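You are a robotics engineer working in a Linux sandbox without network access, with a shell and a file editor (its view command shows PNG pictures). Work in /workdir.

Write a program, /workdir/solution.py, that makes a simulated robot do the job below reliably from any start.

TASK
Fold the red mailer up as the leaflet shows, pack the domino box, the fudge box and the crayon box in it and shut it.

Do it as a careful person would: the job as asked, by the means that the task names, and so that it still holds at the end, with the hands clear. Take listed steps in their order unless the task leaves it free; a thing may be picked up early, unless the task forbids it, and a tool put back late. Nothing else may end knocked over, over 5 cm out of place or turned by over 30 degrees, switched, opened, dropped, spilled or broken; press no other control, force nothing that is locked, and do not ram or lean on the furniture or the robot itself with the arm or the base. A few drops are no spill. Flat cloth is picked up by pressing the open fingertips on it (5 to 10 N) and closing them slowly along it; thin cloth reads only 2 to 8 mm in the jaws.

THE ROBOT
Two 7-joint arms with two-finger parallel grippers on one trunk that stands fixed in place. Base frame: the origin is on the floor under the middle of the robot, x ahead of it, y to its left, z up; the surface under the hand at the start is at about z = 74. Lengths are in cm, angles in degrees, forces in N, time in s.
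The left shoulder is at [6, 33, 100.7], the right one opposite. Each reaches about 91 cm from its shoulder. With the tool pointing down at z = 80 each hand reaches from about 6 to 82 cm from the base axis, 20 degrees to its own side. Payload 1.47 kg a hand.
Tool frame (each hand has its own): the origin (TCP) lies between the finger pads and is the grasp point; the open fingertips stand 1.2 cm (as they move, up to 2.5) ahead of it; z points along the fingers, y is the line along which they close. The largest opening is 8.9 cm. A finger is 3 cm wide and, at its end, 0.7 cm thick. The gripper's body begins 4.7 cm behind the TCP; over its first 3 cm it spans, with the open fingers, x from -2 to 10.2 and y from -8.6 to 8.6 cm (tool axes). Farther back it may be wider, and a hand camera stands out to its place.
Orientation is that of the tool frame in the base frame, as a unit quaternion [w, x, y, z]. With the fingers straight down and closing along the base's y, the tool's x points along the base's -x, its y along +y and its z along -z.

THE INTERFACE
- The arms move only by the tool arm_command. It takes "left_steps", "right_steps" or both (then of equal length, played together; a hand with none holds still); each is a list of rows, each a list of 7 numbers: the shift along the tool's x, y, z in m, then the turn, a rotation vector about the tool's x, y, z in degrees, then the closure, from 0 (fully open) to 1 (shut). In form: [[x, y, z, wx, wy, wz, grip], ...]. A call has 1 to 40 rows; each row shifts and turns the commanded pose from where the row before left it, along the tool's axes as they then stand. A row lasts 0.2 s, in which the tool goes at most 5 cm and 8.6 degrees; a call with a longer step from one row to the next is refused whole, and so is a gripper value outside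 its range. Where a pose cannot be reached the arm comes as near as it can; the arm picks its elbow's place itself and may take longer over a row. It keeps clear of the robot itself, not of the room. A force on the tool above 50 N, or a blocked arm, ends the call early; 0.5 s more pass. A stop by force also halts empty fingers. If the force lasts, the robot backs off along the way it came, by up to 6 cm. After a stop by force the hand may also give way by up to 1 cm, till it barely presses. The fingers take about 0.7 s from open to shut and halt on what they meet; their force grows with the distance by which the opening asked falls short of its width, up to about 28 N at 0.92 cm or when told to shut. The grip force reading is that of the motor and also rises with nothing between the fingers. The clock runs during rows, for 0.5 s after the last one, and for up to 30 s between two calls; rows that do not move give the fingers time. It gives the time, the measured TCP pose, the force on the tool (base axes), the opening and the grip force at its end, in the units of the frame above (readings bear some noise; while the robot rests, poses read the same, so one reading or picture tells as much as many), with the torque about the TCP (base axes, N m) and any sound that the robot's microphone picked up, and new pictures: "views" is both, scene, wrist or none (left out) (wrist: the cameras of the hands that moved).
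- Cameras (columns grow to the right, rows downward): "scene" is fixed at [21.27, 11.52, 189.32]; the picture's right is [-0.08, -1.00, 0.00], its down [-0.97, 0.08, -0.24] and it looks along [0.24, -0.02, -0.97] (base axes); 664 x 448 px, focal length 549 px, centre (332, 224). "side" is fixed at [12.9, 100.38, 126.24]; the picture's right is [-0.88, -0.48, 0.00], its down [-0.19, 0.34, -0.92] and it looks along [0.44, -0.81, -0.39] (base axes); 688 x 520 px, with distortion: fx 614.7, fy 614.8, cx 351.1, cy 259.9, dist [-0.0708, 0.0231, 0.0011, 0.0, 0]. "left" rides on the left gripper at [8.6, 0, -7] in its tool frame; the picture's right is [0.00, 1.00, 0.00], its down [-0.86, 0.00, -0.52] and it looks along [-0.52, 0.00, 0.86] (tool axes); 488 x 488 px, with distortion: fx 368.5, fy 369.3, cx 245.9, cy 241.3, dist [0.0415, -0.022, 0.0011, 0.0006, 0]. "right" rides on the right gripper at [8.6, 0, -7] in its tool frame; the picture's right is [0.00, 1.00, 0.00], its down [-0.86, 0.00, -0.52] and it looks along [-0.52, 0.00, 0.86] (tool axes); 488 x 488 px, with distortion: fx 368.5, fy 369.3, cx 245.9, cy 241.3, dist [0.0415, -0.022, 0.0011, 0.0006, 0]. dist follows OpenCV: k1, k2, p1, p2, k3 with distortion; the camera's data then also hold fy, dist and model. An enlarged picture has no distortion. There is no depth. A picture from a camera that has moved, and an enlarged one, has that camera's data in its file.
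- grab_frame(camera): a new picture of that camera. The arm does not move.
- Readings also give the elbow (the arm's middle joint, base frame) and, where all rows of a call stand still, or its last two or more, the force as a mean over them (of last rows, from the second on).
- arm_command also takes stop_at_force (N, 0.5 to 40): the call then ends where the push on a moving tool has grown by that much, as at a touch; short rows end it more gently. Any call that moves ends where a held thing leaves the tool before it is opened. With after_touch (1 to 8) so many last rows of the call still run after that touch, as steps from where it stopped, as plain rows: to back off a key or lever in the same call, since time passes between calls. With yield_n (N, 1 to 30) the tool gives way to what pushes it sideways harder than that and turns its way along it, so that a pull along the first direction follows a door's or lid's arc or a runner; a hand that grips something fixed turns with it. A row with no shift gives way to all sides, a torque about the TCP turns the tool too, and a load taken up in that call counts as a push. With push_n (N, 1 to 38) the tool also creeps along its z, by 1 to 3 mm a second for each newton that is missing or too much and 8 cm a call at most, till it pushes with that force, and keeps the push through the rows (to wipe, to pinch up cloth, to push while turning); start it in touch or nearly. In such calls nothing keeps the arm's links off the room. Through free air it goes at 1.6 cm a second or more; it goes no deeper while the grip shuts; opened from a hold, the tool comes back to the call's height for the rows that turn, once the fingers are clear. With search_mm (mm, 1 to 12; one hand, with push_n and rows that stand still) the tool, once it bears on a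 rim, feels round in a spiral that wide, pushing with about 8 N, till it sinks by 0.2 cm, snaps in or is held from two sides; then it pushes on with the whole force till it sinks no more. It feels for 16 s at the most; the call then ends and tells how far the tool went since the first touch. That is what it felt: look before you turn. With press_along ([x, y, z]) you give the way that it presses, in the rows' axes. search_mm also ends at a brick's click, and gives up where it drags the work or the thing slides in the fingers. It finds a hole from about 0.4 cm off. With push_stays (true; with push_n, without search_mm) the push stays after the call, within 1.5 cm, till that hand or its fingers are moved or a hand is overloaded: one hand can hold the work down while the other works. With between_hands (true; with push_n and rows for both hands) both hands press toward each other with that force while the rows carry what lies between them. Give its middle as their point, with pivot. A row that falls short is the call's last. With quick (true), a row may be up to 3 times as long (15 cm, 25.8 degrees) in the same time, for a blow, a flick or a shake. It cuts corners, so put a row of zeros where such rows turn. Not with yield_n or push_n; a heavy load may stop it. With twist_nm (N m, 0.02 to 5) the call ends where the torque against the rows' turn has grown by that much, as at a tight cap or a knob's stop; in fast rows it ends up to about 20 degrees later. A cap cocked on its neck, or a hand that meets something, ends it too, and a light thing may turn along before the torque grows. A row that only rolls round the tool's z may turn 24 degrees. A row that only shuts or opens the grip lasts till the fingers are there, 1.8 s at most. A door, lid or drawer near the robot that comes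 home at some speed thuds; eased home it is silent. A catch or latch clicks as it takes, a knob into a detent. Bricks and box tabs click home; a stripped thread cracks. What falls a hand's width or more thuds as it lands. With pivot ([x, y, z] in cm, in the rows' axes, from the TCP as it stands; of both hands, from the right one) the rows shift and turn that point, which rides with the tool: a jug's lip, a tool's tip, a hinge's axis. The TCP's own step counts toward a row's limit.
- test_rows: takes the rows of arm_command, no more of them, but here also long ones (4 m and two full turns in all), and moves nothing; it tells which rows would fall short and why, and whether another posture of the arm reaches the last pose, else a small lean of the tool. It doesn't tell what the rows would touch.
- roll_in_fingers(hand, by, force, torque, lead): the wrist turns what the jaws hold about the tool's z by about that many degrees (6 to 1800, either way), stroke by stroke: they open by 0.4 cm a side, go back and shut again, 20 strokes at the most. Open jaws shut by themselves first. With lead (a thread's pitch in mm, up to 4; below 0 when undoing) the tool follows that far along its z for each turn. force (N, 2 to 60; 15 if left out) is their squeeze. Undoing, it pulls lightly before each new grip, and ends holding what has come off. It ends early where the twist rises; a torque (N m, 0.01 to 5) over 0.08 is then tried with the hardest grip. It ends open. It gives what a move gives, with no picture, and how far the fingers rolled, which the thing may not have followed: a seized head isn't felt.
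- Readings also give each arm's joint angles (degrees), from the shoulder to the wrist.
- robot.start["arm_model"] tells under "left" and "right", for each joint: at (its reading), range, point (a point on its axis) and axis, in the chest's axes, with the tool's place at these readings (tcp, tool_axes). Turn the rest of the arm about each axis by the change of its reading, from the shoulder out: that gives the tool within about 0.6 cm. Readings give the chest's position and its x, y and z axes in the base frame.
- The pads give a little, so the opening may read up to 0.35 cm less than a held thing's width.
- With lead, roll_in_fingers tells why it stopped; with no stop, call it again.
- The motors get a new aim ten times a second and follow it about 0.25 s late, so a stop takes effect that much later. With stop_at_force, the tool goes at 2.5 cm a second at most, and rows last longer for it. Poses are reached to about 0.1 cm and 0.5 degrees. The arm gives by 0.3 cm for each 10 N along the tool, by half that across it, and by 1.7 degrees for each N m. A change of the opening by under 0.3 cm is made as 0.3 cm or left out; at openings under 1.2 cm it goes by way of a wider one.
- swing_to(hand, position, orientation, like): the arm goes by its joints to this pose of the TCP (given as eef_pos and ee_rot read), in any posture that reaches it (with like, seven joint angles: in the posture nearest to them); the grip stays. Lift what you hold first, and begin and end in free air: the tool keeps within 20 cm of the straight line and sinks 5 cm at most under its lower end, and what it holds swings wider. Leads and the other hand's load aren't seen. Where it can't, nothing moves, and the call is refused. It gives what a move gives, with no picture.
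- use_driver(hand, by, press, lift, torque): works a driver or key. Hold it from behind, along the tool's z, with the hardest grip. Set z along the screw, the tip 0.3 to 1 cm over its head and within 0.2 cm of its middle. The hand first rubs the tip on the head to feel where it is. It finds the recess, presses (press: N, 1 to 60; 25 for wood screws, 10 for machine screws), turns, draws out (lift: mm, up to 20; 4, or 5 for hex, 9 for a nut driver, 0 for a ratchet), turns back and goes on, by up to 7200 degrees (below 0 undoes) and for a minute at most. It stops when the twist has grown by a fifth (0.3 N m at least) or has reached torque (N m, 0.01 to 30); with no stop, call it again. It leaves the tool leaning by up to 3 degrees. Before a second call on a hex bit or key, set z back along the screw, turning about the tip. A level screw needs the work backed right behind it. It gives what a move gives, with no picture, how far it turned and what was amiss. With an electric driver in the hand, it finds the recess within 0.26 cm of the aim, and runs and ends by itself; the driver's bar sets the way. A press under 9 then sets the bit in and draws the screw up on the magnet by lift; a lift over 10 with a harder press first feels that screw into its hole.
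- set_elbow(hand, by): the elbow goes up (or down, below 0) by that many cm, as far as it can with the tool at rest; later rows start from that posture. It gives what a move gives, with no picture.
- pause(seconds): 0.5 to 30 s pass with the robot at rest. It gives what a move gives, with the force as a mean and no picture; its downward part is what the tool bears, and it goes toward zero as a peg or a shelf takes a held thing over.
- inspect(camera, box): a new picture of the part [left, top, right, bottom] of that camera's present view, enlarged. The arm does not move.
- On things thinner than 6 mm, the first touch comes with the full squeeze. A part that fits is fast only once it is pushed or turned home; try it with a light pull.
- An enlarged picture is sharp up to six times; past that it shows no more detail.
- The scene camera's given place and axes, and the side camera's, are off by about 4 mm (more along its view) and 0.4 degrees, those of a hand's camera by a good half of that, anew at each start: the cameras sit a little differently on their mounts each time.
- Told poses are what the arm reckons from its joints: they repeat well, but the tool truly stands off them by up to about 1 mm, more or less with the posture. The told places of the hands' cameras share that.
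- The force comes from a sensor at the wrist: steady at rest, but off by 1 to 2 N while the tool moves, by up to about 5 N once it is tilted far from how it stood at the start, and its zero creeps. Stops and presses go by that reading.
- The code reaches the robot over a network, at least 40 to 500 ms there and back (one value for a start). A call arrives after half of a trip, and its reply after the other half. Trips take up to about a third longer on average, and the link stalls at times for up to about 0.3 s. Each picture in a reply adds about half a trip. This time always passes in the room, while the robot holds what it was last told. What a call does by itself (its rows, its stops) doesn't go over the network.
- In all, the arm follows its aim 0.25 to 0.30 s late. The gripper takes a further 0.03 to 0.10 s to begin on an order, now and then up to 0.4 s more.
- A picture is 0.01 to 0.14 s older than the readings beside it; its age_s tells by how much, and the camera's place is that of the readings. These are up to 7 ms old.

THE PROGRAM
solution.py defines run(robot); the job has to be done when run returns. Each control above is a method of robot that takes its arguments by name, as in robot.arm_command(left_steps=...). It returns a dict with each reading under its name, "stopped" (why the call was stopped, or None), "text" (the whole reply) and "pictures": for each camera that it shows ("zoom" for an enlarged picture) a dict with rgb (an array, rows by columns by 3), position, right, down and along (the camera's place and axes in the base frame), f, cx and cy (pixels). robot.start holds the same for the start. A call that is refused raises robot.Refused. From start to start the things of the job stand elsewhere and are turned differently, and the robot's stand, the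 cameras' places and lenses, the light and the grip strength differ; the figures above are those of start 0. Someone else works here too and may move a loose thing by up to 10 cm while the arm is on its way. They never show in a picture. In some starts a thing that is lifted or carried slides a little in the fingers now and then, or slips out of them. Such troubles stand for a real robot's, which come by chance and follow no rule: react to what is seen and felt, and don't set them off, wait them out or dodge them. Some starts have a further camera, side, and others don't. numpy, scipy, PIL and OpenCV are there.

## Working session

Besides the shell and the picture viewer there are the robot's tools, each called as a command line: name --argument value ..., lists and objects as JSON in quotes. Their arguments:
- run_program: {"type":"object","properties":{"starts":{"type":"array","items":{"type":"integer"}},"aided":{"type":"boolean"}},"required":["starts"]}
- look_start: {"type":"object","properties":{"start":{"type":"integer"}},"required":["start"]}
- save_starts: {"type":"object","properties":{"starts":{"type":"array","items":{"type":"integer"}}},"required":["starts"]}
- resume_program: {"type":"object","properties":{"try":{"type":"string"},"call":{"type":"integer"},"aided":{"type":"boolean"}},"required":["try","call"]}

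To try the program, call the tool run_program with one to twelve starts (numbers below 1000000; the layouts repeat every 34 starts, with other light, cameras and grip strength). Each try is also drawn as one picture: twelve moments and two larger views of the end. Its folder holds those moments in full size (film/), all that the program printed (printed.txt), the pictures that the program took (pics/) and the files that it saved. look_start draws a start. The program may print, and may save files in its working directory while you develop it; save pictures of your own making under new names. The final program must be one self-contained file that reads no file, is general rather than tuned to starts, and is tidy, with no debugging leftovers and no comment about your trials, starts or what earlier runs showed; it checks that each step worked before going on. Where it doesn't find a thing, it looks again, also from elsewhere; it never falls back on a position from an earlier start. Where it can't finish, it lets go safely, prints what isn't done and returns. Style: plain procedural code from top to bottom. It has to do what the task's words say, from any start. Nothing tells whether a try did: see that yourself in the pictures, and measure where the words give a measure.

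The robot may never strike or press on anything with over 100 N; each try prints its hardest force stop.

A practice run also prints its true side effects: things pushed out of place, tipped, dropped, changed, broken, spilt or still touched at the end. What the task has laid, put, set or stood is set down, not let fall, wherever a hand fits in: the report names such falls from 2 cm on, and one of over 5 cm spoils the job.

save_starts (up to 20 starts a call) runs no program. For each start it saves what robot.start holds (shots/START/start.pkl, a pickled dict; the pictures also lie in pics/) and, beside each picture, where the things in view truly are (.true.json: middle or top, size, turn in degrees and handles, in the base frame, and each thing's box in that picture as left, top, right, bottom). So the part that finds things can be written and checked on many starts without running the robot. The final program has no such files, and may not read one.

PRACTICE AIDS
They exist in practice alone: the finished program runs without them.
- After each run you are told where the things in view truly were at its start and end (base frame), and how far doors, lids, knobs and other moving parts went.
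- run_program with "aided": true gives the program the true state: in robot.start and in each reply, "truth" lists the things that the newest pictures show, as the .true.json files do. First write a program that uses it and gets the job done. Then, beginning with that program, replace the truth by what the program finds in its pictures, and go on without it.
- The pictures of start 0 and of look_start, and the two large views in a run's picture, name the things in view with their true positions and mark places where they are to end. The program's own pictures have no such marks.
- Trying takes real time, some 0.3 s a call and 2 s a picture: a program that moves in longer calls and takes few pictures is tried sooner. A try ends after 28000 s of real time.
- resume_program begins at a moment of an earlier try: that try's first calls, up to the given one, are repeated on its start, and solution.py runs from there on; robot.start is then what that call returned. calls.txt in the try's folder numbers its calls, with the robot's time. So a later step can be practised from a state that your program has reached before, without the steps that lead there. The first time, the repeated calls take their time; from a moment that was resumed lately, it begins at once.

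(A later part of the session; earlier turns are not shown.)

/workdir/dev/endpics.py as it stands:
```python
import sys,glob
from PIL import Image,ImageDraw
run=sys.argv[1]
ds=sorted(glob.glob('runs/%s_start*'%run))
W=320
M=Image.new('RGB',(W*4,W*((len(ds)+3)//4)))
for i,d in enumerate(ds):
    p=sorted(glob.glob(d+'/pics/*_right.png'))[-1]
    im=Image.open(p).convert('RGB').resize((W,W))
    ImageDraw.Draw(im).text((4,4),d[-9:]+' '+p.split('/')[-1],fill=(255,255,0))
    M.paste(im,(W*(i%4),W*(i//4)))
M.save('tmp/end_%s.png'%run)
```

```bash
cd /workdir; cat src/1_model.py; cat src/3_vision.py
```

```text
"""Fold the red mailer, pack the domino, fudge and crayon boxes in it and shut it.

Lengths are in cm, angles in degrees. A "place" is (x, y, yaw) of a frame on the table. The
mailer's frame lies under the middle of its floor, x to its right side, y toward its lid.
A hand's "pose" is (x, y, z, lean, pitch, roll, gap) of the point between its fingertips in the
frame job.place, mirrored for the left hand, so that x always counts toward the hand's own side.
Lean tips the gripper's body toward +x and pitch toward +y. The hand's camera is on the +y side
at roll 0, on the -x side at 90 and on the -y side at 180.
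"""
import itertools
import re
from contextlib import suppress
from functools import partial
from types import SimpleNamespace

import cv2
import numpy as np
from scipy.optimize import least_squares
from scipy.spatial.transform import Rotation

LEFT, RIGHT = -1, 1
SIDE = {LEFT: "left", RIGHT: "right"}
POSE_FIELDS = ("x", "y", "z", "lean", "pitch", "roll", "gap")
TABLE_Z = 74.0
FULL_GAP = 8.88
FACING = -90.0  # yaw of the mailer with its front wall toward the robot
ROBOT_STAND_X = 18.0
BEST_WORK_PLACE = (47.0, 0.0)
OVERHANG = 3.0  # of the front wall beyond the table's edge, to get a finger under it
MOST_OVERHANG = 5.5  # a flap that is wholly off the table droops and catches on the edge
UPRIGHT_ELBOW = [-21, -14, -9, 123, -2, 70, -110]
ARM_FOLDED, ARM_STRETCHED = 13.5, 64.3  # from the shoulder to the wrist

# The table is mapped from above, MAP_SCALE pixels to the cm, rows along x, columns along y.
MAP_CORNER = np.array([5.0, -85.0])
MAP_SHAPE = (240, 350)
MAP_SCALE = 2
OUTLINE_MARGIN = 4  # pixels; it keeps an outline from being matched to an inner crease

BOXES = {"domino box": (11.5, 5.2, "green"),
         "fudge box": (10.5, 4.4, "blue"),
         "crayon box": (9.5, 5.0, "yellow")}
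BOX_HEIGHT = 1.6

# The mailer, measured to the middle of the card.
CARD = 0.3
LOOSE, HELD = 35, 5  # how far a crease may stand off the angle that is expected
HALF_WIDTH, HALF_DEPTH = 8.32, 5.15
FRONT_HEIGHT, LID_HINGE_Z, LID_LENGTH = 7.28, 7.47, 9.95
FLAP_LENGTH = 15.3  # a side flap with its tab
EAR = [(8, 5.45), (12.25, 5.45), (12.68, 5.87), (12.68, 10.65), (10.2, 12.1), (8.15, 12.2)]
WING = [(7.2, 12.67), (8.2, 12.8), (9.24, 13.1), (10.2, 13.6), (11.3, 14.4), (12.54, 15.65),
        (13.55, 16.95), (13.55, 19.5), (7.2, 21.77)]
TUCK = [(6.72, 22.42), (6.7, 26.9), (6.55, 27.7), (6.12, 28.38), (5.4, 28.9), (4.4, 29.1)]

job = SimpleNamespace()


# ---------------------------------------------------------------- geometry

def cos(angle):
    return np.cos(np.radians(angle))


def sin(angle):
    return np.sin(np.radians(angle))


def bearing(vector):
    return np.degrees(np.arctan2(vector[1], vector[0]))


def wrapped(angle, near=0.0):
    """The same angle, within half a turn of `near`."""
    return near + (angle - near + 180) % 360 - 180


def yaw_matrix(yaw):
    return np.array([[cos(yaw), -sin(yaw), 0], [sin(yaw), cos(yaw), 0], [0, 0, 1]])


def to_base(points, place):
    """Points of a frame on the table, with or without z, in the robot's base frame."""
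    n = np.shape(points)[-1]
    return points @ yaw_matrix(place[2])[:n, :n].T + [place[0], place[1], TABLE_Z][:n]


def from_base(points, place):
    n = np.shape(points)[-1]
    return np.subtract(points, [place[0], place[1], TABLE_Z][:n]) @ yaw_matrix(place[2])[:n, :n]


def rectangle(x0, x1, y0, y1):
    return np.array([(x0, y0), (x1, y0), (x1, y1), (x0, y1)], float)


def along_edges(polygon, step=2.0):
    corners = np.array(polygon, float)
    return np.vstack([np.linspace(a, b, int(np.linalg.norm(b - a) / step) + 1, endpoint=False)
                      for a, b in zip(corners, np.roll(corners, -1, axis=0))])


def prism(polygon, z0, z1):
    return np.array([(x, y, z) for z in (z0, z1) for x, y in polygon])


def mailer_panels():
    """name: (panel it hangs on, a point of the crease, the crease's axis, outline when flat)"""
    def symmetric(half):
        return half + [(-x, y) for x, y in reversed(half)]

    panels = {"floor": (None, (0, 0), (1, 0), symmetric([(8.32, -5.15), (8.32, 5.15)])),
              "front": ("floor", (0, -5.15), (-1, 0), symmetric([(8, -5.15), (8, -12.43)])),
              "back": ("floor", (0, 5.15), (1, 0), symmetric([(8, 5.15), (8, 12.47)])),
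              "lid": ("back", (0, 12.47), (1, 0), symmetric([(7.2, 12.47), (7.2, 22.42)])),
              "tuck": ("lid", (0, 22.42), (1, 0), symmetric(TUCK))}
    for sign, side in SIDE.items():
        flaps = [("front ear", "front", [(x, -y) for x, y in EAR]),
                 ("back ear", "back", EAR),
                 ("wing", "lid", WING),
                 ("outer", "floor", rectangle(8.32, 15.62, -5.3, 5.3)),
                 ("top", f"{side} outer", rectangle(15.62, 16.31, -4.9, 4.9)),
                 ("inner", f"{side} top",
                  [(16.31, -4.87), (23.33, -4.55), (23.33, 4.55), (16.31, 4.87)])]
        for name, parent, outline in flaps:
            panels[f"{side} {name}"] = (parent, (sign * outline[0][0], 0), (0, -sign),
                                        [(sign * x, y) for x, y in outline])
    return panels


PANELS = mailer_panels()
BLANK = [np.array(panel[3]) for panel in PANELS.values()]


def mailer_solids(place, folds):
    """The corners of every panel in the base frame, with the creases at the given angles."""
    frames = {None: (np.eye(3), np.array([0, 0, CARD / 2]))}
    solids = []
    for name, (parent, point, axis, outline) in PANELS.items():
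        turn, shift = frames[parent]
        fold = cv2.Rodrigues(np.append(axis, 0) * np.radians(folds.get(name, 0)))[0]
        point = np.append(point, 0)
        turn, shift = frames[name] = turn @ fold, shift + turn @ (point - fold @ point)
        solids.append(to_base(prism(outline, -CARD / 2, CARD / 2) @ turn.T + shift, place))
    return solids


def from_ridge(lid, slope, along, off=0.0):
    """The (y, z) of a point so far along a panel from the tuck flap's crease, and so far off it.

    The angles of the lid and of that panel count from upright toward the front.
    """
    ridge = HALF_DEPTH - LID_LENGTH * sin(lid), LID_HINGE_Z + LID_LENGTH * cos(lid)
    return ridge + yaw_matrix(slope)[:2, :2] @ (off, along)


def box_outline(name, margin=0.0):
    half_length, half_width = BOXES[name][0] / 2 + margin, BOXES[name][1] / 2 + margin
    return rectangle(-half_length, half_length, -half_width, half_width)


def require(condition, trouble):
    if not condition:
        raise RuntimeError(trouble)


# ---------------------------------------------------------------- seeing

def project(picture, points):
    """Pixel positions of base frame points."""
    rays = points - np.array(picture["position"])
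    depth = np.maximum(rays @ picture["along"], 1e-3)
    x, y = rays @ picture["right"] / depth, rays @ picture["down"] / depth
    if picture.get("dist") is not None:
        k1, k2, p1, p2, k3 = picture["dist"]
        x, y = np.clip(x, -1, 1), np.clip(y, -1, 1)
        r2 = x * x + y * y
        radial = 1 + r2 * (k1 + r2 * (k2 + r2 * k3))
        x, y = (x * radial + 2 * p1 * x * y + p2 * (r2 + 2 * x * x),
                y * radial + 2 * p2 * x * y + p1 * (r2 + 2 * y * y))
    return np.stack([picture["cx"] + picture["f"] * x - 0.5,
                     picture["cy"] + picture.get("fy", picture["f"]) * y - 0.5], axis=-1)


def pixel_size_at(picture, place):
    return (np.append(place[:2], TABLE_Z) - picture["position"]) @ picture["along"] / picture["f"]


def corrected(picture):
    """The scene camera's picture with its mounting error taken out."""
    seen, true = job.calibration
    axes = {name: yaw_matrix(true[2] - seen[2]) @ picture[name]
            for name in ("right", "down", "along")}
    return dict(picture, position=to_base(from_base(picture["position"], seen), true), **axes)


def scene_picture(around=None, radius=30):
    """The scene camera's whole view, or the part around a place, enlarged."""
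    if around is None:
        job.scene = job.robot.grab_frame(camera="scene")["pictures"]["scene"]
        return corrected(job.scene)
    ring = [(radius * cos(angle), 6 + radius * sin(angle)) for angle in range(0, 360, 30)]
    pixels = project(job.scene, to_base(prism(ring, 0, 10), around))
    size = job.scene["rgb"].shape[1::-1]
    box = np.clip([pixels.min(axis=0), pixels.max(axis=0)], 0, size).astype(int).ravel().tolist()
    return corrected(job.robot.inspect(camera="scene", box=box)["pictures"]["zoom"])


def hand_picture(hand):
    return job.robot.grab_frame(camera=SIDE[hand])["pictures"][SIDE[hand]]


def colour_masks(picture):
    """Sort the pixels by their colour relative to the table's wood, which cancels the light."""
    rgb = cv2.GaussianBlur(picture["rgb"].astype(np.float32), (0, 0), 0.9) + 4
    warm, gold = np.log(rgb[..., 0] / rgb[..., 1]), np.log(rgb[..., 1] / rgb[..., 2])
    wood = (warm > 0.05) & (warm < 0.42) & (gold > 0.14) & (gold < 0.6) & (rgb[..., 1] > 60)
    require(wood.sum() > 500, "the table is not in view")
    warm, gold = warm - np.median(warm[wood]), gold - np.median(gold[wood])
    wood_near = cv2.blur(np.float32(wood), (121, 121))
    light = rgb[..., 1] * (wood_near + 0.01) / (cv2.blur(rgb[..., 1] * wood, (121, 121))
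                                                + 0.01 * np.median(rgb[..., 1][wood]))
    glare = (light > 1.22) & (rgb[..., 1] > 205)
    table = ((warm > -0.12) & (warm < 0.18) & (gold > -0.14) & (gold < 0.28)
             & (warm + gold > -0.21) & (light > 0.35) & ~glare)
    red = (warm > 0.27) & (gold < 0.15)
    contrast = cv2.morphologyEx(np.log(rgb + 16), cv2.MORPH_GRADIENT, np.ones((3, 3), np.uint8))
    return {"table": table, "red": red, "glare": glare, "edges": contrast.max(axis=2) > 0.14,
            "green": (warm < -0.33) & (gold > -0.36),
            "blue": (gold < -0.55) & (warm < -0.3),
            "yellow": (gold > 0.28) & (warm < 0.2),
            "other": ~table & ~red & (light > 0.55)}


def map_points():
    return np.moveaxis(np.indices(MAP_SHAPE), 0, -1) / MAP_SCALE + MAP_CORNER


def from_above(picture, masks, height=0.0):
    """The picture's masks as maps of the table."""
    points = np.dstack([map_points(), np.full(MAP_SHAPE, TABLE_Z + height)])
    pixels = project(picture, points).clip(-9, 9999).astype(np.float32)
    return {name: cv2.remap(mask.astype(np.float32), pixels, None, cv2.INTER_LINEAR)
            for name, mask in masks.items()}


def drawn(polygons, place, shape=MAP_SHAPE, corner=MAP_CORNER):
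    """A map that is 1 where the polygons lie when their frame is at this place."""
    image = np.zeros(shape, np.float32)
    for polygon in polygons:
        cells = (to_base(polygon, place) - corner)[:, ::-1] * MAP_SCALE
        cv2.fillPoly(image, [np.rint(cells * 16).astype(np.int32)], 1, shift=4)
    return image


def stencil(polygons, yaw, radius):
    return drawn(polygons, (0, 0, yaw), (2 * radius * MAP_SCALE + 1,) * 2, -radius)


def mean_under(image, kernel):
    return cv2.filter2D(image, -1, kernel / kernel.sum(), borderType=cv2.BORDER_CONSTANT)


def distance_from(mask):
    return cv2.distanceTransform(np.uint8(mask < 0.5), cv2.DIST_L2, 5) / MAP_SCALE


def best_place(scores, yaws):
    index, row, column = np.unravel_index(np.argmax(scores), np.shape(scores))
    return scores[index][row, column], np.append(map_points()[row, column], yaws[index])


def outline_pixels(thing, table):
    """Points OUTLINE_MARGIN outside the mask's outline, where that is bare table."""
    smooth = cv2.GaussianBlur(thing.astype(np.float32), (0, 0), 1.5)
    contours = cv2.findContours(np.uint8(smooth > 0.5), cv2.RETR_LIST, cv2.CHAIN_APPROX_NONE)[0]
    points = np.vstack([c[::3, 0] for c in contours if len(c) > 40] + [np.zeros((0, 2), int)])
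    outward = -np.stack(np.gradient(smooth)[::-1], axis=-1)[points[:, 1], points[:, 0]]
    outward /= np.linalg.norm(outward, axis=1, keepdims=True) + 1e-9
    keep = np.ones(len(points), bool)
    for distance, mask in ((-3, thing), (4, table), (7, table)):
        probe = np.rint(points + distance * outward).astype(int)
        probe = probe.clip(0, np.subtract(thing.shape[::-1], 1))
        keep &= mask[probe[:, 1], probe[:, 0]]
    return (points + (OUTLINE_MARGIN + 0.5) * outward)[keep]


def outside_by(picture, pixels, solids):
    """How far each pixel lies outside the joint silhouette of some convex solids, in pixels."""
    distances = []
    for solid in solids:
        corners = project(picture, solid)
        hull = corners[cv2.convexHull(corners.astype(np.float32), returnPoints=False)[:, 0]]
        edges = np.roll(hull, -1, axis=0) - hull
        normals = edges[:, ::-1] * [1, -1] / (np.linalg.norm(edges, axis=1, keepdims=True) + 1e-9)
        normals = np.vstack([normals, np.eye(2), -np.eye(2)]).T
        distances.append((pixels @ normals - (hull @ normals).max(axis=0)).max(axis=1))
    return np.min(distances, axis=0)


def fit_outline(picture, pixels, solids_at, guess, leeway):
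    """Adjust a model's values until its silhouette runs along the outline pixels.

    Returns the values, the length of outline that agrees with them and its share of the whole.
    """
    values = guess = np.array(guess, float)
    if len(pixels) < 10:
        return values, 0.0, 0.0
    pixel_size = pixel_size_at(picture, guess)

    def misfit(trial):
        off = outside_by(picture, pixels, solids_at(trial)) - OUTLINE_MARGIN
        return np.append(off * pixel_size, 0.3 * (trial - guess) / leeway)

    for tolerance in (0.8, 0.25, 0.1):
        values = least_squares(misfit, values, loss="cauchy", f_scale=tolerance, x_scale=leeway,
                               bounds=(guess - leeway, guess + leeway), ftol=1e-3, max_nfev=15).x
    agrees = np.abs(misfit(values)[:len(pixels)]) < 0.35
    return values, agrees.sum() * 3 * pixel_size, agrees.mean()


def card_mask(masks, pixel_size):
    """The mailer's red faces together with its cut edges, which are brown and full of contrast."""
    red = cv2.morphologyEx(np.uint8(masks["red"]), cv2.MORPH_OPEN, np.ones((3, 3), np.uint8))
    beside = cv2.distanceTransform(1 - red, cv2.DIST_L2, 5) * pixel_size < 0.7
    card = cv2.morphologyEx(red | (beside & masks["edges"]), cv2.MORPH_CLOSE,
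                            cv2.getStructuringElement(cv2.MORPH_ELLIPSE, (5, 5)))
    return (red > 0) | (cv2.distanceTransform(card, cv2.DIST_L2, 5) > 2.3)


def fit_mailer(picture, guess, *creases):
    """The mailer's place and its folds, with the springy ones measured; None if it isn't there."""
    creases = {**job.springy, **dict.fromkeys(creases, LOOSE)}

    def folds_of(values):
        return {**job.folds, **dict(zip(creases, values[3:]))}

    def solids_at(values):
        return mailer_solids(values[:3], folds_of(values))

    masks = colour_masks(picture)
    pixels = outline_pixels(card_mask(masks, pixel_size_at(picture, guess)), masks["table"])
    start = np.array([*guess, *(job.folds[name] for name in creases)])
    leeway = np.array([5, 5, 20, *creases.values()])
    best = fit_outline(picture, pixels, solids_at, start, leeway)
    for change in itertools.product(np.diag(leeway)[3:], (-0.3, 0.3)):
        if best[2] < 0.93:
            trial = fit_outline(picture, pixels, solids_at, start + np.multiply(*change), leeway)
            best = max(best, trial, key=lambda fit: fit[1])
    fitted, length, share = best
    if length < 15 or share < 0.6:
        return None
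    return SimpleNamespace(place=fitted[:3], folds=folds_of(fitted), share=share)


def track_mailer(*creases):
    """Bring job.place and job.folds up to date; tell whether the mailer looks as it should."""
    seen = fit_mailer(scene_picture(job.place, 25), job.place, *creases)
    if seen:
        job.place, job.folds = seen.place, seen.folds
    return bool(seen)


def is_still_at(place, within=0.4):
    seen = fit_mailer(scene_picture(place), place)
    return seen and np.all(np.abs(seen.place - place) < (within, within, 4 * within))


def find_mailer(picture):
    """Look for the mailer where it was folded, then search the whole table for its shape."""
    fits = [fit_mailer(scene_picture(job.mailer, 25), job.mailer)] if job.folds else []
    maps = from_above(picture, colour_masks(picture), FRONT_HEIGHT if job.folds else 0)
    plan = [cv2.convexHull(solid[:, :2].astype(np.float32))[:, 0]
            for solid in mailer_solids((0, 0, 0), job.folds)]
    yaws = FACING + (np.arange(-42, 43, 6) if job.folds else np.arange(-180, 180, 6))
    scores = np.array([mean_under(maps["red"] - maps["table"], stencil(plan, yaw, 30))
                       for yaw in yaws])
    while len(fits) < 5 and not any(seen and seen.share > 0.85 for seen in fits):
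        guess = best_place(scores, yaws)[1]
        fits.append(fit_mailer(scene_picture(guess), guess))
        scores[np.abs(wrapped(yaws - guess[2])) < 20] -= 1
    best = max(filter(None, fits), key=lambda seen: seen.share, default=None)
    return best and best.place


def find_boxes(picture, names):
    """The places of those of the named boxes that lie on the table in this picture."""
    masks = colour_masks(picture)
    maps = from_above(picture, masks, BOX_HEIGHT / 2)
    yaws = np.arange(0, 180, 10)
    scores = {}
    for name in names:
        colour = maps[BOXES[name][2]]
        rivals = sum(maps[box[2]] for box in BOXES.values()) - colour
        pale = np.maximum(colour, np.maximum(0.75 * maps["glare"], 0.6 * maps["other"]) - rivals)
        ground = (maps["table"] + maps["red"] + rivals).clip(0, 1)
        scores[name] = []
        for yaw in yaws:
            inner, edge, outer = (stencil([box_outline(name, margin)], yaw, 9)
                                  for margin in (-0.4, 0.4, 1.6))
            rim = outer - edge
            alone = mean_under(ground, rim) * (mean_under(maps["table"], rim) > 0.25)
            outlined = (mean_under(maps["edges"], edge - inner)
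                        * (1 - mean_under(maps["red"] + rivals, inner)))
            washed_out = np.maximum(mean_under(pale, inner), 0.75 * outlined) * alone ** 2
            scores[name].append(np.maximum(mean_under(colour, inner), washed_out) * alone)
    found = {}
    vacant = 1 - drawn([rectangle(-9.5, 9.5, -6.5, 15)], job.mailer) * bool(job.folds)
    while scores:
        best = {name: best_place(np.array(score) * vacant, yaws) for name, score in scores.items()}
        name = max(best, key=lambda candidate: best[candidate][0])
        score, guess = best[name]
        del scores[name]
        if score > 0.42:
            vacant *= 1 - drawn([box_outline(name, 1.5)], guess)
            found[name] = guess
    pixels = outline_pixels(~masks["table"] & ~masks["red"], masks["table"])
    return {name: fit_box(picture, pixels, name, guess) for name, guess in found.items()}


def fit_box(picture, pixels, name, guess):
    def solids_at(place):
        return [to_base(prism(box_outline(name), 0, BOX_HEIGHT), place)]

    surround = to_base(prism(box_outline(name, 1), 0, BOX_HEIGHT), guess)
    near = pixels[outside_by(picture, pixels, [surround]) < OUTLINE_MARGIN]
    place, length, _ = fit_outline(picture, near, solids_at, guess, np.array([3, 3, 27]))
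    return place if length > 12 else guess


def find_table_edge(table):
    """The x of the table's near edge, from the columns of the map where it can be seen."""
    solid = cv2.morphologyEx(table, cv2.MORPH_OPEN, np.ones((8, 4), np.uint8)) > 0.5
    solid &= np.abs(map_points()[..., 1]) < 45
    starts = np.sort(solid.argmax(axis=0)[solid.any(axis=0)]) / MAP_SCALE + MAP_CORNER[0]
    alike = np.abs(starts[:, None] - starts) < 1.1
    straight = np.flatnonzero(alike.sum(axis=1) > 15 * MAP_SCALE)
    require(len(straight), "the table's edge is not in view")
    return starts[straight][starts[straight] < starts[straight[0]] + 2.1].mean() - 0.5 / MAP_SCALE


def search_with_hands(names):
    """Look for boxes with the hands' cameras, from high above the table."""
    found = {}
    for hand, side, ahead in itertools.product(SIDE, (45, 20), (35, 52)):
        if len(found) < len(names):
            swing(hand, pose(side, 0, 36, pitch=-15, roll=180 if side < 30 else 140),
                  (ahead, 0, FACING), UPRIGHT_ELBOW)
            found = {**find_boxes(hand_picture(hand), names), **found}
            park(hand)
    return found


def survey(names):
    """Park the hands and look over the table for the mailer, the named boxes and free room."""
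    park(LEFT, RIGHT)
    for _ in range(3):
        picture = scene_picture()
        mailer = find_mailer(picture)
        if mailer is not None:
            break
    require(mailer is not None, "the mailer can't be found")
    job.mailer = mailer
    boxes = find_boxes(picture, names)
    table = from_above(picture, colour_masks(picture))["table"]
    edge = find_table_edge(table)
    flat = drawn(BLANK, mailer) * (not job.folds) + sum(drawn([box_outline(name)], place)
                                                        for name, place in boxes.items())
    unknown = np.uint8((table < 0.5) & (distance_from(flat) > 1.2))
    unknown = cv2.morphologyEx(unknown, cv2.MORPH_OPEN, np.ones((7, 7), np.uint8))
    return SimpleNamespace(
        boxes=boxes, edge=edge, room=distance_from(unknown),
        clearance=distance_from(unknown * (map_points()[..., 0] > edge + 30)))


def calibrate_scene_camera():
    """Compare the scene camera's view of the flat blank with that of a hand's camera.

    The hand looks from two opposite sides, so that its own camera's error cancels.
    """
    job.calibration = job.place, job.place
    survey([])
    middle = to_base(np.array([0, 3]), job.mailer)
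    hand = LEFT if middle[1] > 0 else RIGHT
    job.place = np.array([min(middle[0], 50), middle[1], FACING])
    places = []
    for ahead, roll in ((4, 0), (-4, 180)):
        travel(hand, pose(0, ahead, 24, roll=roll))
        seen = fit_mailer(hand_picture(hand), job.mailer)
        places += [seen.place] if seen else []
    park(hand)
    if len(places) < 2 or np.ptp(places, axis=0).max() > 1.5 or not is_still_at(job.mailer):
        return False
    job.calibration = job.mailer, np.mean(places, axis=0)
    return True
```

```bash
cd /workdir; cat src/5_blank.py; cat src/6_fold.py
```

```text
# ---------------------------------------------------------------- laying the blank ready

def plan_route(view):
    """The blank's way to the table's edge, turning where there is room, and where to fold it."""
    points = map_points()
    blocked = np.float32((view.clearance < 2.5)
                         | (points[..., 0] < max(ROBOT_STAND_X, view.edge - MOST_OVERHANG)))

    def nearest_free(shape, wish):
        cost = np.linalg.norm(points - wish, axis=-1) + 1e4 * mean_under(blocked, shape)
        return points.reshape(-1, 2)[cost.argmin()]

    work_place = np.append(nearest_free(stencil(BLANK, FACING, 30), BEST_WORK_PLACE), FACING)
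    start = np.append(job.mailer[:2], wrapped(job.mailer[2], FACING))
    middle = np.array([0.0, 5.0])
    yaws = np.linspace(start[2], FACING, int(abs(start[2] - FACING) / 4) + 2)
    swept = np.max([stencil([panel - middle for panel in BLANK], yaw, 26) for yaw in yaws], axis=0)
    centre = nearest_free(swept, np.clip(to_base(middle, start), (0, -10), (52, 10)))
    turn = [np.append(centre - to_base(middle, (0, 0, yaw)), yaw) for yaw in yaws]
    end = (view.edge + HALF_DEPTH + FRONT_HEIGHT - OVERHANG, 1, FACING)
    route = np.vstack([np.linspace(start, turn[0], 8), turn, np.linspace(turn[-1], end, 8)])
    return route, work_place


def in_corner(end, gap, lean):
    """A finger that skims the table in the corner between a side flap and the ear at this end.

    Open jaws push best, with the outer finger's pad, while the inner one stays above the card.
    """
    x, z = (12.85 - gap / 2, (gap / 2 + 0.3) * sin(lean)) if gap else (13.4, -0.4 * sin(lean))
    return pose(x, 6.95 * end, 0.11 + z, lean, roll=0, gap=gap)


def plan_stroke(route):
    """The part of the route that one hold can cover, and the two fingers' poses for it.

    The fingers stand in opposite corners. Those corners are alike after half a turn, which
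    serves while the blank points away from the robot.
    """
    to_go = route[:, 2] - FACING
    if abs(to_go[0]) > 94:
        route = route[np.abs(to_go) > 84] - [0, 0, 180 * np.sign(to_go[0])]
    diagonal = -1 if route[:, 2].mean() > FACING else 1
    fingers = []
    for hand in SIDE:
        options = [in_corner(diagonal * hand, *jaws) for jaws in ((5, 5), (8.5, 3), (0, -20))]
        options = [at for at in options if all(
            spare_reach(hand, shifted(at, x=1.2, y=1.2 * diagonal * hand, z=6), place) > 1
            for place in route)]
        require(options, "the mailer is out of reach")
        fingers.append(options[0])
    return route, fingers


def slide_blank(route):
    """Push the blank along the route with two fingers. Tells whether they got to its end."""
    stroke, fingers = plan_stroke(route)
    trim = np.zeros(2)

    def cage(place, out=0.0, up=0.0):
        return (place, *(shifted(at, x=out, y=out * np.sign(at[1]), z=up + extra)
                         for at, extra in zip(fingers, trim.clip(-0.18, 0.18))))

    def too_high_by():
        return np.array([measured(hand)[2] - at[2] for hand, at in zip(SIDE, fingers)])

    job.place = stroke[0]
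    for hand, at in zip(SIDE, cage(job.place, 1.2, 6)[1:]):
        move(hand, within_reach(hand, changed(at, z=16)))
        raise_elbow(hand)
        travel(hand, at)
    if not is_still_at(route[0]):
        return False
    move_hands(SIDE, [cage(job.place, 1.2, 0.7)], step=1.5)
    trim -= too_high_by() - 0.7
    move_hands(SIDE, [cage(job.place, 1.2)], step=0.1)
    if not is_still_at(route[0]):
        return False
    move_hands(SIDE, [cage(job.place)], step=0.4)
    for stretch in np.array_split(stroke, 5):
        trim -= 0.5 * too_high_by()
        move_hands(SIDE, [cage(place) for place in stretch], step=0.9)
    move_hands(SIDE, [cage(job.place, 0.6, 0.1), cage(job.place, 1.2, 6)], step=1.5)
    return len(stroke) == len(route)


def under_front(angle, depth=1.4):
    """Open jaws with the front wall's edge, raised to this angle, lying on the lower finger."""
    tilt = min(37, 90 - angle)
    y = -HALF_DEPTH - FRONT_HEIGHT * cos(angle) - CARD / 2 * sin(angle)
    z = CARD / 2 + FRONT_HEIGHT * sin(angle) - CARD / 2 * cos(angle)
    return pose(3.5, y + depth * sin(tilt) + 3 * cos(tilt),
                z - depth * cos(tilt) + 3 * sin(tilt), pitch=-tilt, gap=6)


def lay_blank_ready():
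    """Make room, then pin the flat blank at the table's edge with its front wall overhanging."""
    require(any(calibrate_scene_camera() for _ in range(3)), "the cameras disagree on the mailer")
    for _ in range(14):
        view = survey(list(BOXES))
        view.boxes.update(search_with_hands([name for name in BOXES if name not in view.boxes]))
        route, job.work_place = plan_route(view)
        swept = distance_from(sum(drawn(BLANK, place) for place in route)) < 2
        busy = np.float32(swept) + work_area(job.work_place)
        in_the_way = [name for name, place in view.boxes.items()
                      if (drawn([box_outline(name)], place) * busy).any()]
        if in_the_way:
            put_aside(in_the_way, view, busy)
        elif slide_blank(route):
            above_edge = shifted(under_front(0), y=-1.6, z=6)
            travel(LEFT, pose(12, 6, 6, lean=20, roll=0))
            move(RIGHT, changed(above_edge, z=12, pitch=0))
            raise_elbow(RIGHT)
            travel(RIGHT, above_edge)
            hold_down(LEFT, pose(3, -1, 0, lean=40, pitch=10, roll=0), 0.7)
            if track_mailer() and np.all(np.abs(job.place - route[-1]) < (1, 2, 3.5)):
                return
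    raise RuntimeError("the blank doesn't get to the table's edge")


# ---------------------------------------------------------------- folding
# A crease springs back by half of its largest fold, so each one is folded well past its angle.

def follow_mailer(*creases):
    require(track_mailer(*creases) or track_mailer(*creases), "the mailer isn't as it should be")


def least_fold(hand, *creases):
    """The smallest angle of these creases, checked with a hand's camera if that sees them."""
    seen = fit_mailer(hand_picture(hand), job.place, *creases)
    return min((seen.folds if seen else job.folds)[name] for name in creases)


def on_front(angle, gap=0, floor_tilt=0):
    """The jaws round the foot of the front wall; the floor may be tilted about its back edge."""
    y = HALF_DEPTH - 2 * HALF_DEPTH * cos(floor_tilt) - 2 * cos(angle)
    z = CARD / 2 + 2 * HALF_DEPTH * sin(floor_tilt) + 2 * sin(angle)
    return pose(3.5, y, z, pitch=angle - 90, gap=gap)


def raise_front():
    """Scoop the overhanging front wall up, grip it and take the blank to the work place."""
    move(RIGHT, shifted(under_front(0), y=-1.6, z=-0.2), shifted(under_front(0), z=-0.2), step=1)
    move(RIGHT, *map(under_front, range(5, 61, 5)), step=0.6)
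    move(RIGHT, under_front(60, depth=5.2), on_front(60, gap=3), on_front(60), step=0.7)
    pinch(RIGHT, "front wall", bear_down=-0.15)
    nudge(LEFT, z=2.5)
    move_hands(SIDE, [(job.work_place, *map(aimed, SIDE))], step=1)
    job.folds["front"] = 60
    follow_mailer()


def behind_lid(angle, x=3.5):
    """The closed fingers against the back of the lid, which levers the back wall to this angle."""
    off = 3.1 * max(0, cos(angle)) + 1.6 * sin(angle) + 0.5 * max(0, -cos(angle))
    return pose(x, HALF_DEPTH + 20 * cos(angle) + off * sin(angle),
                CARD / 2 + 20 * sin(angle) - off * cos(angle),
                lean=55, pitch=np.interp(angle, (14, 40), (-10, 0)), roll=0)


def raise_back():
    """Start the back crease by tilting the floor, overfold the front wall, then the back wall."""
    tilted = [on_front(60 + 0.7 * tilt, floor_tilt=tilt) for tilt in range(0, 66, 5)]
    hold_down(LEFT, pose(4, 7, 0, lean=45, pitch=10, roll=0), 0.5)
    move(RIGHT, *tilted, *tilted[:5:-1], step=0.8)
    move(LEFT, shifted(aimed(LEFT), z=2), pose(22, 10, 11, lean=45, pitch=10, roll=0))
    move(RIGHT, *tilted[5::-1], step=1)
    move(RIGHT, *map(on_front, [*range(65, 136, 5), 135, 135, *range(130, 84, -5)]))
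    job.folds.update(front=85, back=22)
    job.springy = {"back": LOOSE}
    follow_mailer()
    require(job.folds["back"] > 13, "the back wall stays flat")

    hold_down(LEFT, pose(15, 0, 0, lean=40, roll=0), 0.7)
    move(RIGHT, on_front(80))
    let_go(RIGHT, 2.5)
    travel(RIGHT, pose(16, 0, 16, lean=30, roll=45), shifted(behind_lid(14, x=16), y=1, z=8))
    move(RIGHT, behind_lid(14, x=10), behind_lid(14), step=2)
    move(RIGHT, *map(behind_lid, range(16, 143, 2)), step=1.5)
    move(RIGHT, *map(behind_lid, range(140, 47, -4)), step=1.5)
    travel(RIGHT, behind_lid(48, x=18), pose(20, 0, 18, lean=45, gap=6))
    job.folds.update(front=65, back=60)
    follow_mailer("front")
    require(job.folds["back"] > 45, "the back wall doesn't stay up")


def fold_ears(hand):
    """Push the front and the back ear of one side round, nearly flat against their walls."""
    front = [pose(x, y, 4, lean=30) for x, y in (
        (12.8, -7.8), (12.8, -6), (12.2, -4.2), (10.8, -2.3), (9, -1.4), (7.2, -1.8), (5.8, -2.9),
        (5.5, -3.7))]
    travel(hand, pose(18, -8, 12, lean=30), front[0])
    move(hand, *front, step=0.7)
    move(hand, *front[:3:-1], pose(12, -2, 4, lean=30), step=0.5)

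    # The back ear is pushed at its foot, or it would drag the back wall past upright.
    back = [pose(x, y, z, 65, pitch) for x, y, z, pitch in (
        (12.2, 8.4, 2.2, 12), (12.1, 6, 2.2, 12), (11.5, 4.2, 2.2, 12), (10.1, 2.3, 2.4, 4),
        (8.3, 1.6, 3, 0), (6.5, 1.8, 3, 0), (4.8, 3, 2.3, 0), (4.2, 4.1, 2, 0))]
    travel(hand, pose(18, 0, 6, lean=65), pose(17, 8.4, 4, lean=65))
    move(hand, *back, step=0.7)
    move(hand, pose(5, 2.9, 2.5, lean=65), back[5], back[4], pose(13, 2, 4, lean=65), step=0.5)
    move(hand, pose(20, 0, 10, lean=55))
    job.folds.update({f"{SIDE[hand]} front ear": 88, f"{SIDE[hand]} back ear": 87})


def right_hand_takes_front_wall():
    hold = pose(2.2, -5.32, 5, lean=45, pitch=-2, gap=1.5)
    move(RIGHT, pose(7, -6.5, 11, lean=45, gap=6), changed(hold, y=-6.5, gap=6))
    move(RIGHT, hold, step=0.3)
    pinch(RIGHT, "front wall")
    job.folds["front"] = 88


def left_hand_takes_front_wall(lean):
    hold = pose(2.9, -5.25, 4.1, lean, roll=-90, gap=4)
    travel(LEFT, pose(16, -8, 16, gap=4), changed(hold, x=16, y=-8, z=16),
           shifted(drawn_back(hold, 9), y=-1.8), drawn_back(hold, 5.4))
    move(LEFT, hold, step=1.5)
    pinch(LEFT, "front wall")


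def fold_all_ears():
    """One hand always holds the front wall, or the lid's weight would tip the mailer back."""
    right_hand_takes_front_wall()
    nudge(LEFT, step=3, z=8)
    follow_mailer()
    fold_ears(LEFT)
    follow_mailer()
    left_hand_takes_front_wall(lean=25)
    let_go(RIGHT)
    out_of_view = pose(22, -2, 17, lean=45)
    travel(RIGHT, out_of_view)
    follow_mailer()
    fold_ears(RIGHT)
    travel(RIGHT, out_of_view)
    follow_mailer()


def grip_left_ears():
    """Hold both walls upright by their left ears.

    The palm keeps the front wall up while the right hand pushes the back ear between the jaws.
    """
    for gap in (3, 4.5, 6):
        astride = with_jaws(pose(8, 0.6, 3.7, pitch=-38, roll=180, gap=3), gap)
        travel(RIGHT, pose(20, -3, 18, lean=45, gap=6))
        follow_mailer()
        right_hand_takes_front_wall()
        let_go(LEFT, 1.8)
        move(LEFT, changed(aimed(LEFT), x=20, y=-6, z=17))
        follow_mailer()
        travel(LEFT, pose(16, -3, 16, 0, -15, 180, gap), drawn_back(astride, 11),
               drawn_back(astride, 7))
        move(LEFT, astride, step=1)
        require(move(LEFT, shifted(astride, z=-1.9), step=0.15, touch=5),
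                "the palm doesn't come to rest on the front wall")
        nudge(LEFT, z=-0.3)
        let_go(RIGHT)
        travel(RIGHT, pose(20, 0, 18, lean=45), behind_lid(40, x=18), behind_lid(40))
        move(RIGHT, *map(behind_lid, range(44, 89, 2)))
        pinch(LEFT, "left ears", bear_down=0.1)
        move(RIGHT, behind_lid(80), behind_lid(80, x=18))
        travel(RIGHT, pose(22, 0, 16, lean=45))
        job.folds["back"] = 88
        follow_mailer()
        if least_fold(RIGHT, "front", "back") > 82:
            job.folds["back"], job.springy = 89, {"back": HELD}
            return
        set_jaws(LEFT, gap)
        job.folds["back"] = 65
    raise RuntimeError("the front and back walls don't stay upright")


def start_side_crease(hand):
    """Pin a side flap while the other hand tips the mailer over it, so that it stays raised."""
    holder, flap = -hand, f"{SIDE[hand]} outer"
    rest = aimed(holder)
    crease = np.array([-HALF_WIDTH, 0, CARD / 2])
    arc = []
    for angle in range(0, 46, 5):
        turn = Rotation.from_euler("y", -angle, degrees=True).as_matrix()
        arc.append(pose(*(crease + turn @ (rest[:3] + (0, 0, 0.3) - crease)),
                        *tool_angles(turn @ tool_axes(rest), rest[5]), rest[6]))
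    job.folds[flap] = 17
    for enough in (13, 12, 8):
        hold_down(hand, pose(13.5, -2.2, 0, lean=60), 0.3)
        move(holder, *arc, *arc[:4:-1], step=1.5)
        move(hand, shifted(aimed(hand), z=1.5), pose(28, -2.2, 8, lean=60))
        move(holder, *arc[4::-1], rest)
        if least_fold(hand, flap) > enough:
            return
    raise RuntimeError(f"the {SIDE[hand]} flap stays flat")


def close_side(hand):
    """Raise a side flap, roll it over the ears and push its tab home in the floor."""
    def steep(x, z, gap, y=0.3):
        return pose(x, y, z, pitch=-14, roll=180, gap=gap)

    def under_flap(angle):
        """The hand leans with the flap, for a push end-on would buckle it."""
        share = np.clip((angle - 25) / 40, 0, 1)
        lean, roll, gap = 32 - 32 * share, 90 + 90 * share, 4.5 * share
        half = 1.5 * sin(roll) - (gap / 2 + 1.35) * cos(roll)
        x = HALF_WIDTH + FLAP_LENGTH * cos(angle) + half * cos(lean) - 2.5 * sin(lean)
        z = FLAP_LENGTH * sin(angle) - half * sin(lean) - 2.5 * cos(lean)
        return changed(steep(x, max(z, 1.3), gap), lean=lean, roll=roll)

    def inner_finger_at(x, z, gap):
        return steep(x + 0.6 + gap / 2, z, gap)

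    def astride(z, gap):
        return steep(min(8, 8.9 - gap / 2), z, gap, y=0.8)

    travel(hand, changed(under_flap(0), x=26, z=10), changed(under_flap(0), x=26))
    move(hand, *map(under_flap, range(15, 91, 5)))
    move(hand, *(inner_finger_at(HALF_WIDTH - 4.8 * sin(angle) + 0.15 * cos(angle),
                                 7.8 + 4.8 * cos(angle) + 0.15 * sin(angle), 4.5 + angle / 90)
                 for angle in range(10, 91, 10)))
    move(hand, inner_finger_at(3.6, 6, 5.2), inner_finger_at(4, 4.2, 4.5), astride(2.6, 3.8),
         step=0.5)
    clicks = job.clicks
    for _ in range(3):
        move(hand, astride(1.7, 3.8), step=0.5)
        move(hand, astride(0.5, 3.8), step=0.15)  # the palm creases the wall's top
        move(hand, astride(2.7, 3.8), astride(2.7, 2.6), step=0.4)
        for _ in range(5):
            if set_jaws(hand, 0) < 1.15:
                break
            set_jaws(hand, 2.6)
        move(hand, astride(2.7, 1.3))
        if job.clicks == clicks:
            move(hand, astride(3.7, 1.3))
            move(hand, astride(3.7, 0.5))
            move(hand, astride(1.7, 0.5), step=0.15, touch=25)
            move(hand, astride(measured(hand)[2], 0.5))
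        set_jaws(hand, 3)
        if job.clicks > clicks:
            break
    let_go(hand)
    move(hand, steep(7.65, 10, 0, y=0), steep(7.65, 8.5, 0, y=0))
    move(hand, steep(7.65, 7.25, 0, y=0), step=0.15)
    move(hand, steep(7.65, 10, 0, y=0))
    require(job.clicks > clicks, f"the {SIDE[hand]} wall's tab doesn't click home")
    job.folds.update({f"{SIDE[hand]} {panel}": 90 for panel in ("outer", "top", "inner")})


def close_right_side():
    start_side_crease(RIGHT)
    grip_left_ears()
    close_side(RIGHT)


def close_left_side():
    hold = pose(8, 0.3, 3.6, pitch=-14, roll=180, gap=4)
    move(RIGHT, changed(hold, z=10))
    move(RIGHT, hold, step=1.5)
    pinch(RIGHT, "right wall")
    let_go(LEFT)
    travel(LEFT, pose(18, -2, 16, 0, -14, 180), pose(22, -2.2, 12, lean=60))
    start_side_crease(LEFT)
    travel(LEFT, pose(36, -2, 16, lean=15, pitch=-14, roll=120))
    track_mailer()
    close_side(LEFT)


def fold_wing(hand):
    """Turn a wing in with one finger, then squeeze it flat against the upright lid."""
    def finger_at(x, y, gap):
        return pose(x, y + gap / 2, 11.2, lean=65, gap=gap)

    turn = [finger_at(7.75 + 4.6 * cos(angle), HALF_DEPTH - 4.6 * sin(angle) + 0.75 * cos(angle), 5)
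            for angle in range(0, 91, 15)]
    squeeze = [finger_at(7.75 + 4.6 * cos(angle), HALF_DEPTH - 4.6 * sin(angle),
                         0.9 + 4.6 * sin(angle)) for angle in range(100, 161, 15)]
    travel(hand, pose(20, -2, 14, *aimed(hand)[3:]), pose(22, 0, 14, lean=45, gap=5))
    track_mailer()
    travel(hand, finger_at(18, 8, 5), finger_at(12.3, 8, 5))
    move(hand, *turn, *squeeze, step=0.6)
    move(hand, changed(squeeze[-1], y=5, gap=0), step=0.2)
    require(set_jaws(hand, 0) > 0.5, f"the fingers missed the {SIDE[hand]} wing")
    move(hand, *squeeze[::-1], turn[-1], step=0.4)
    move(hand, changed(turn[-1], x=18))
    job.folds[f"{SIDE[hand]} wing"] = 90


def fold_wings():
    fold_wing(LEFT)
    let_go(RIGHT)
    travel(RIGHT, changed(aimed(RIGHT), x=20, z=14))
    follow_mailer()
    left_hand_takes_front_wall(lean=0)
    fold_wing(RIGHT)


def crease_tuck():
    """Grip the tuck flap and bend the lid back under it, which also opens the way for packing."""
    def on_tuck(share, along=3.4, gap=0):
        return pose(3, *from_ridge(-85 * share, 20 * share, along), 25, -20 * share, 90, gap)

    travel(RIGHT, pose(16, 5, 28, lean=25, gap=5), on_tuck(0, along=10, gap=5))
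    move(RIGHT, on_tuck(0, gap=5), step=1.5)
    pinch(RIGHT, "tuck flap", bear_down=-0.2)
    move(RIGHT, *map(on_tuck, np.linspace(0, 1, 18)), step=1)
    move(RIGHT, *map(on_tuck, np.linspace(1, 0.6, 8)), step=1)
    let_go(RIGHT, 4)
    travel(RIGHT, pose(26, 5, 28, gap=4))
    let_go(LEFT)
    travel(LEFT, pose(24, -6, 18, roll=-90, gap=3))
    job.folds.update(front=89.5, back=89.5, lid=-41, tuck=51)
    job.springy = {}
    park(LEFT, RIGHT)
    follow_mailer()
    seen = fit_mailer(scene_picture(job.place, 25), job.place, "lid")
    require(seen and seen.folds["lid"] < -20, "the lid doesn't stay back")
    job.mailer = job.place
```

```bash
cd /workdir; python3 dev/endpics.py 097; ls runs | tail -20; cat dev/rep.py; cat dev/build.sh
```

```text
094_start1021
094_start1033
094_start1062
094_start1068
094_start23
094_start6
095_start1068
096_start1068
097_start1088
097_start1090
097_start1092
097_start1094
097_start1096
097_start1098
097_start1100
097_start1102
097_start1104
097_start1106
097_start1108
097_start1111
def rep(f,*pairs):
    import glob
    f=glob.glob('/workdir/src/%d_*'%f)[0] if isinstance(f,int) else f
    s=open(f).read()
    for a,b in zip(pairs[::2],pairs[1::2]):
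        if isinstance(a,tuple):
            i=s.index(a[0]);j=s.index(a[1],i);s=s[:i]+b+s[j:]
        else:
            assert a in s,a
            s=s.replace(a,b)
    open(f,'w').write(s)
#!/bin/bash
# build.sh final | build.sh [UNTIL] [RUN CKNUM]
cd /workdir
cat src/[1-9]_*.py > solution.py
if [ "$1" != final ]; then
cat dev/suffix.py >> solution.py
echo "_UNTIL=${1:-99}" >> solution.py
if [ -n "$2" ]; then echo "_FROM=$3;_CK='$(base64 -w0 runs/$2*/ck_$3.pkl)'" >> solution.py; grep " CK $3 " runs/$2*/log.txt; else echo "_FROM=0;_CK=None" >> solution.py; fi
fi
python3 -m py_compile solution.py
```

View /workdir/tmp/end_097.png

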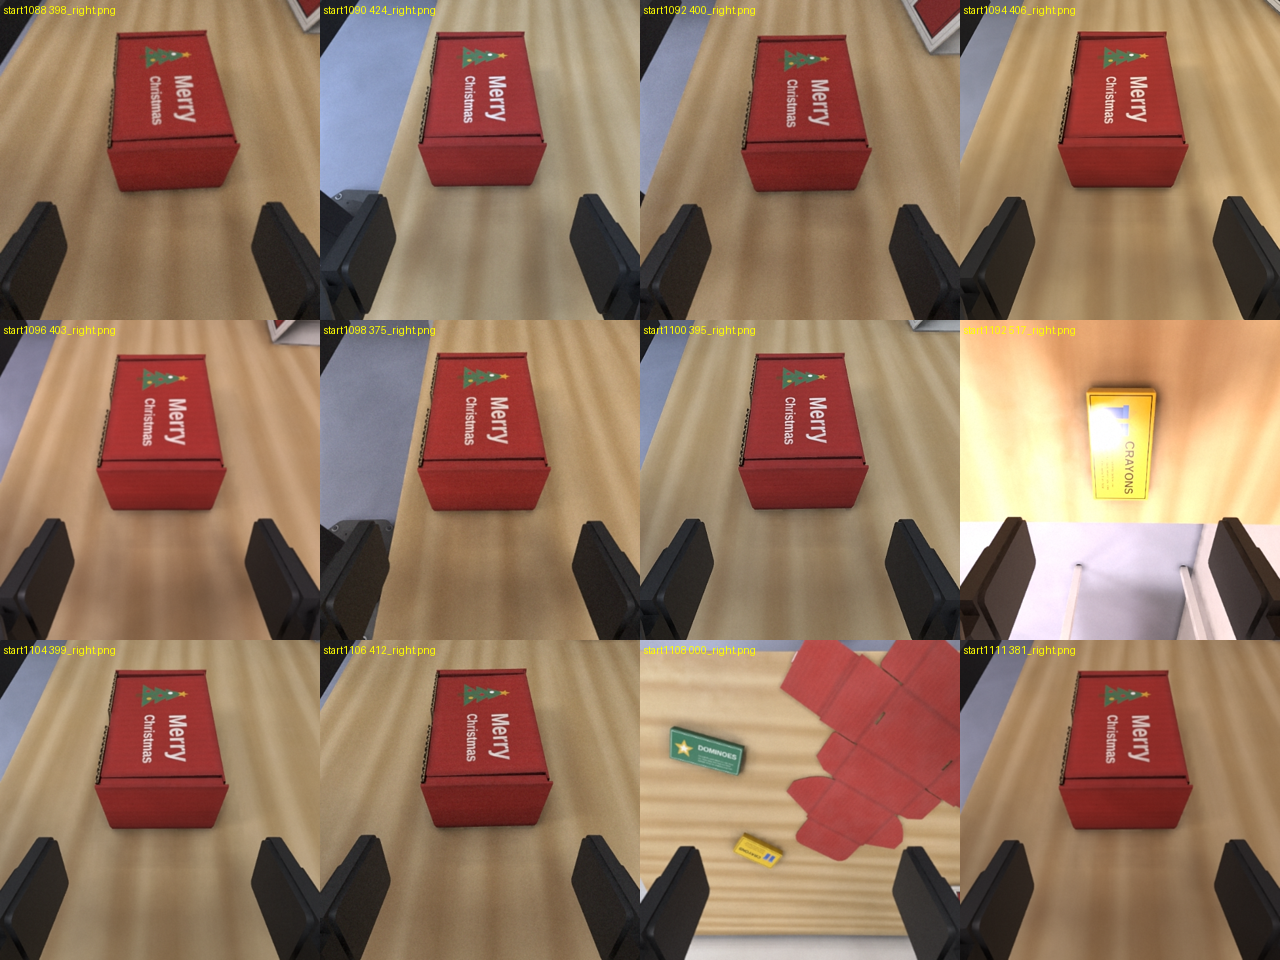

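```bash
cd /workdir; ls runs/097_start1108 runs/097_start1108/pics; cat runs/097_start1108/printed.txt; ls runs/097_start1102; cat runs/097_start1102/printed.txt; cat dev/cams.py; python3 dev/cams.py | sort -k2 -n | head -20
```

```text
runs/097_start1108:
calls.txt
film
film.png
pics
printed.txt
solution.py

runs/097_start1108/pics:
000_left.json
000_left.png
000_right.json
000_right.png
000_scene.json
000_scene.png
000_side.json
000_side.png
004_scene.json
004_scene.png
005_zoom.json
005_zoom.png
008_left.json
008_left.png
011_left.json
011_left.png
013_zoom.json
013_zoom.png
017_scene.json
017_scene.png
018_zoom.json
018_zoom.png
024_scene.json
024_scene.png
025_zoom.json
025_zoom.png
031_scene.json
031_scene.png
032_zoom.json
032_zoom.png
Trouble while laying the blank ready: the table's edge is not in view.
Trouble while laying the blank ready: the table's edge is not in view.
Trouble while laying the blank ready: the table's edge is not in view.
Not done: laying the blank ready, raising the front wall, raising the back wall, folding the ears in, closing the right wall, closing the left wall, folding the lid's wings, folding the tuck flap, packing the domino box, packing the fudge box, packing the crayon box, steadying the mailer, shutting the lid
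calls.txt
film
film.png
pics
printed.txt
solution.py
Trouble while packing the crayon box: the crayon box doesn't go in.
Trouble while packing the crayon box: the crayon box doesn't go in.
Not done: packing the crayon box, steadying the mailer, shutting the lid
import glob,json,re,numpy as np
C={}
for f in glob.glob('runs/*/pics/000_scene.json')+glob.glob('shots/*/pics/*scene.json'):
    n=int(re.search(r'(?:start|shots/)(\d+)',f).group(1));C[n]=np.array(json.load(open(f))['position'])
el={n:np.degrees(np.arctan2(p[2]-74,np.hypot(p[0]-48,p[1]))) for n,p in C.items()}
print(len(C),*['%d(L%d):%.0f%s'%(n,n%34,el[n],C[n].round().astype(int).tolist()) for n in sorted(el,key=el.get)[:8]])
110 1108(L20):33[11, 126, 160] 2008(L2):65[35, 47, 181] 2000(L28):66[7, 26, 185] 22(L22):67[15, 30, 181] 19(L19):67[86, -33, 196] 1102(L14):68[38, 43, 182] 1024(L4):68[-7, -21, 217] 2027(L21):68[24, 37, 183]
```

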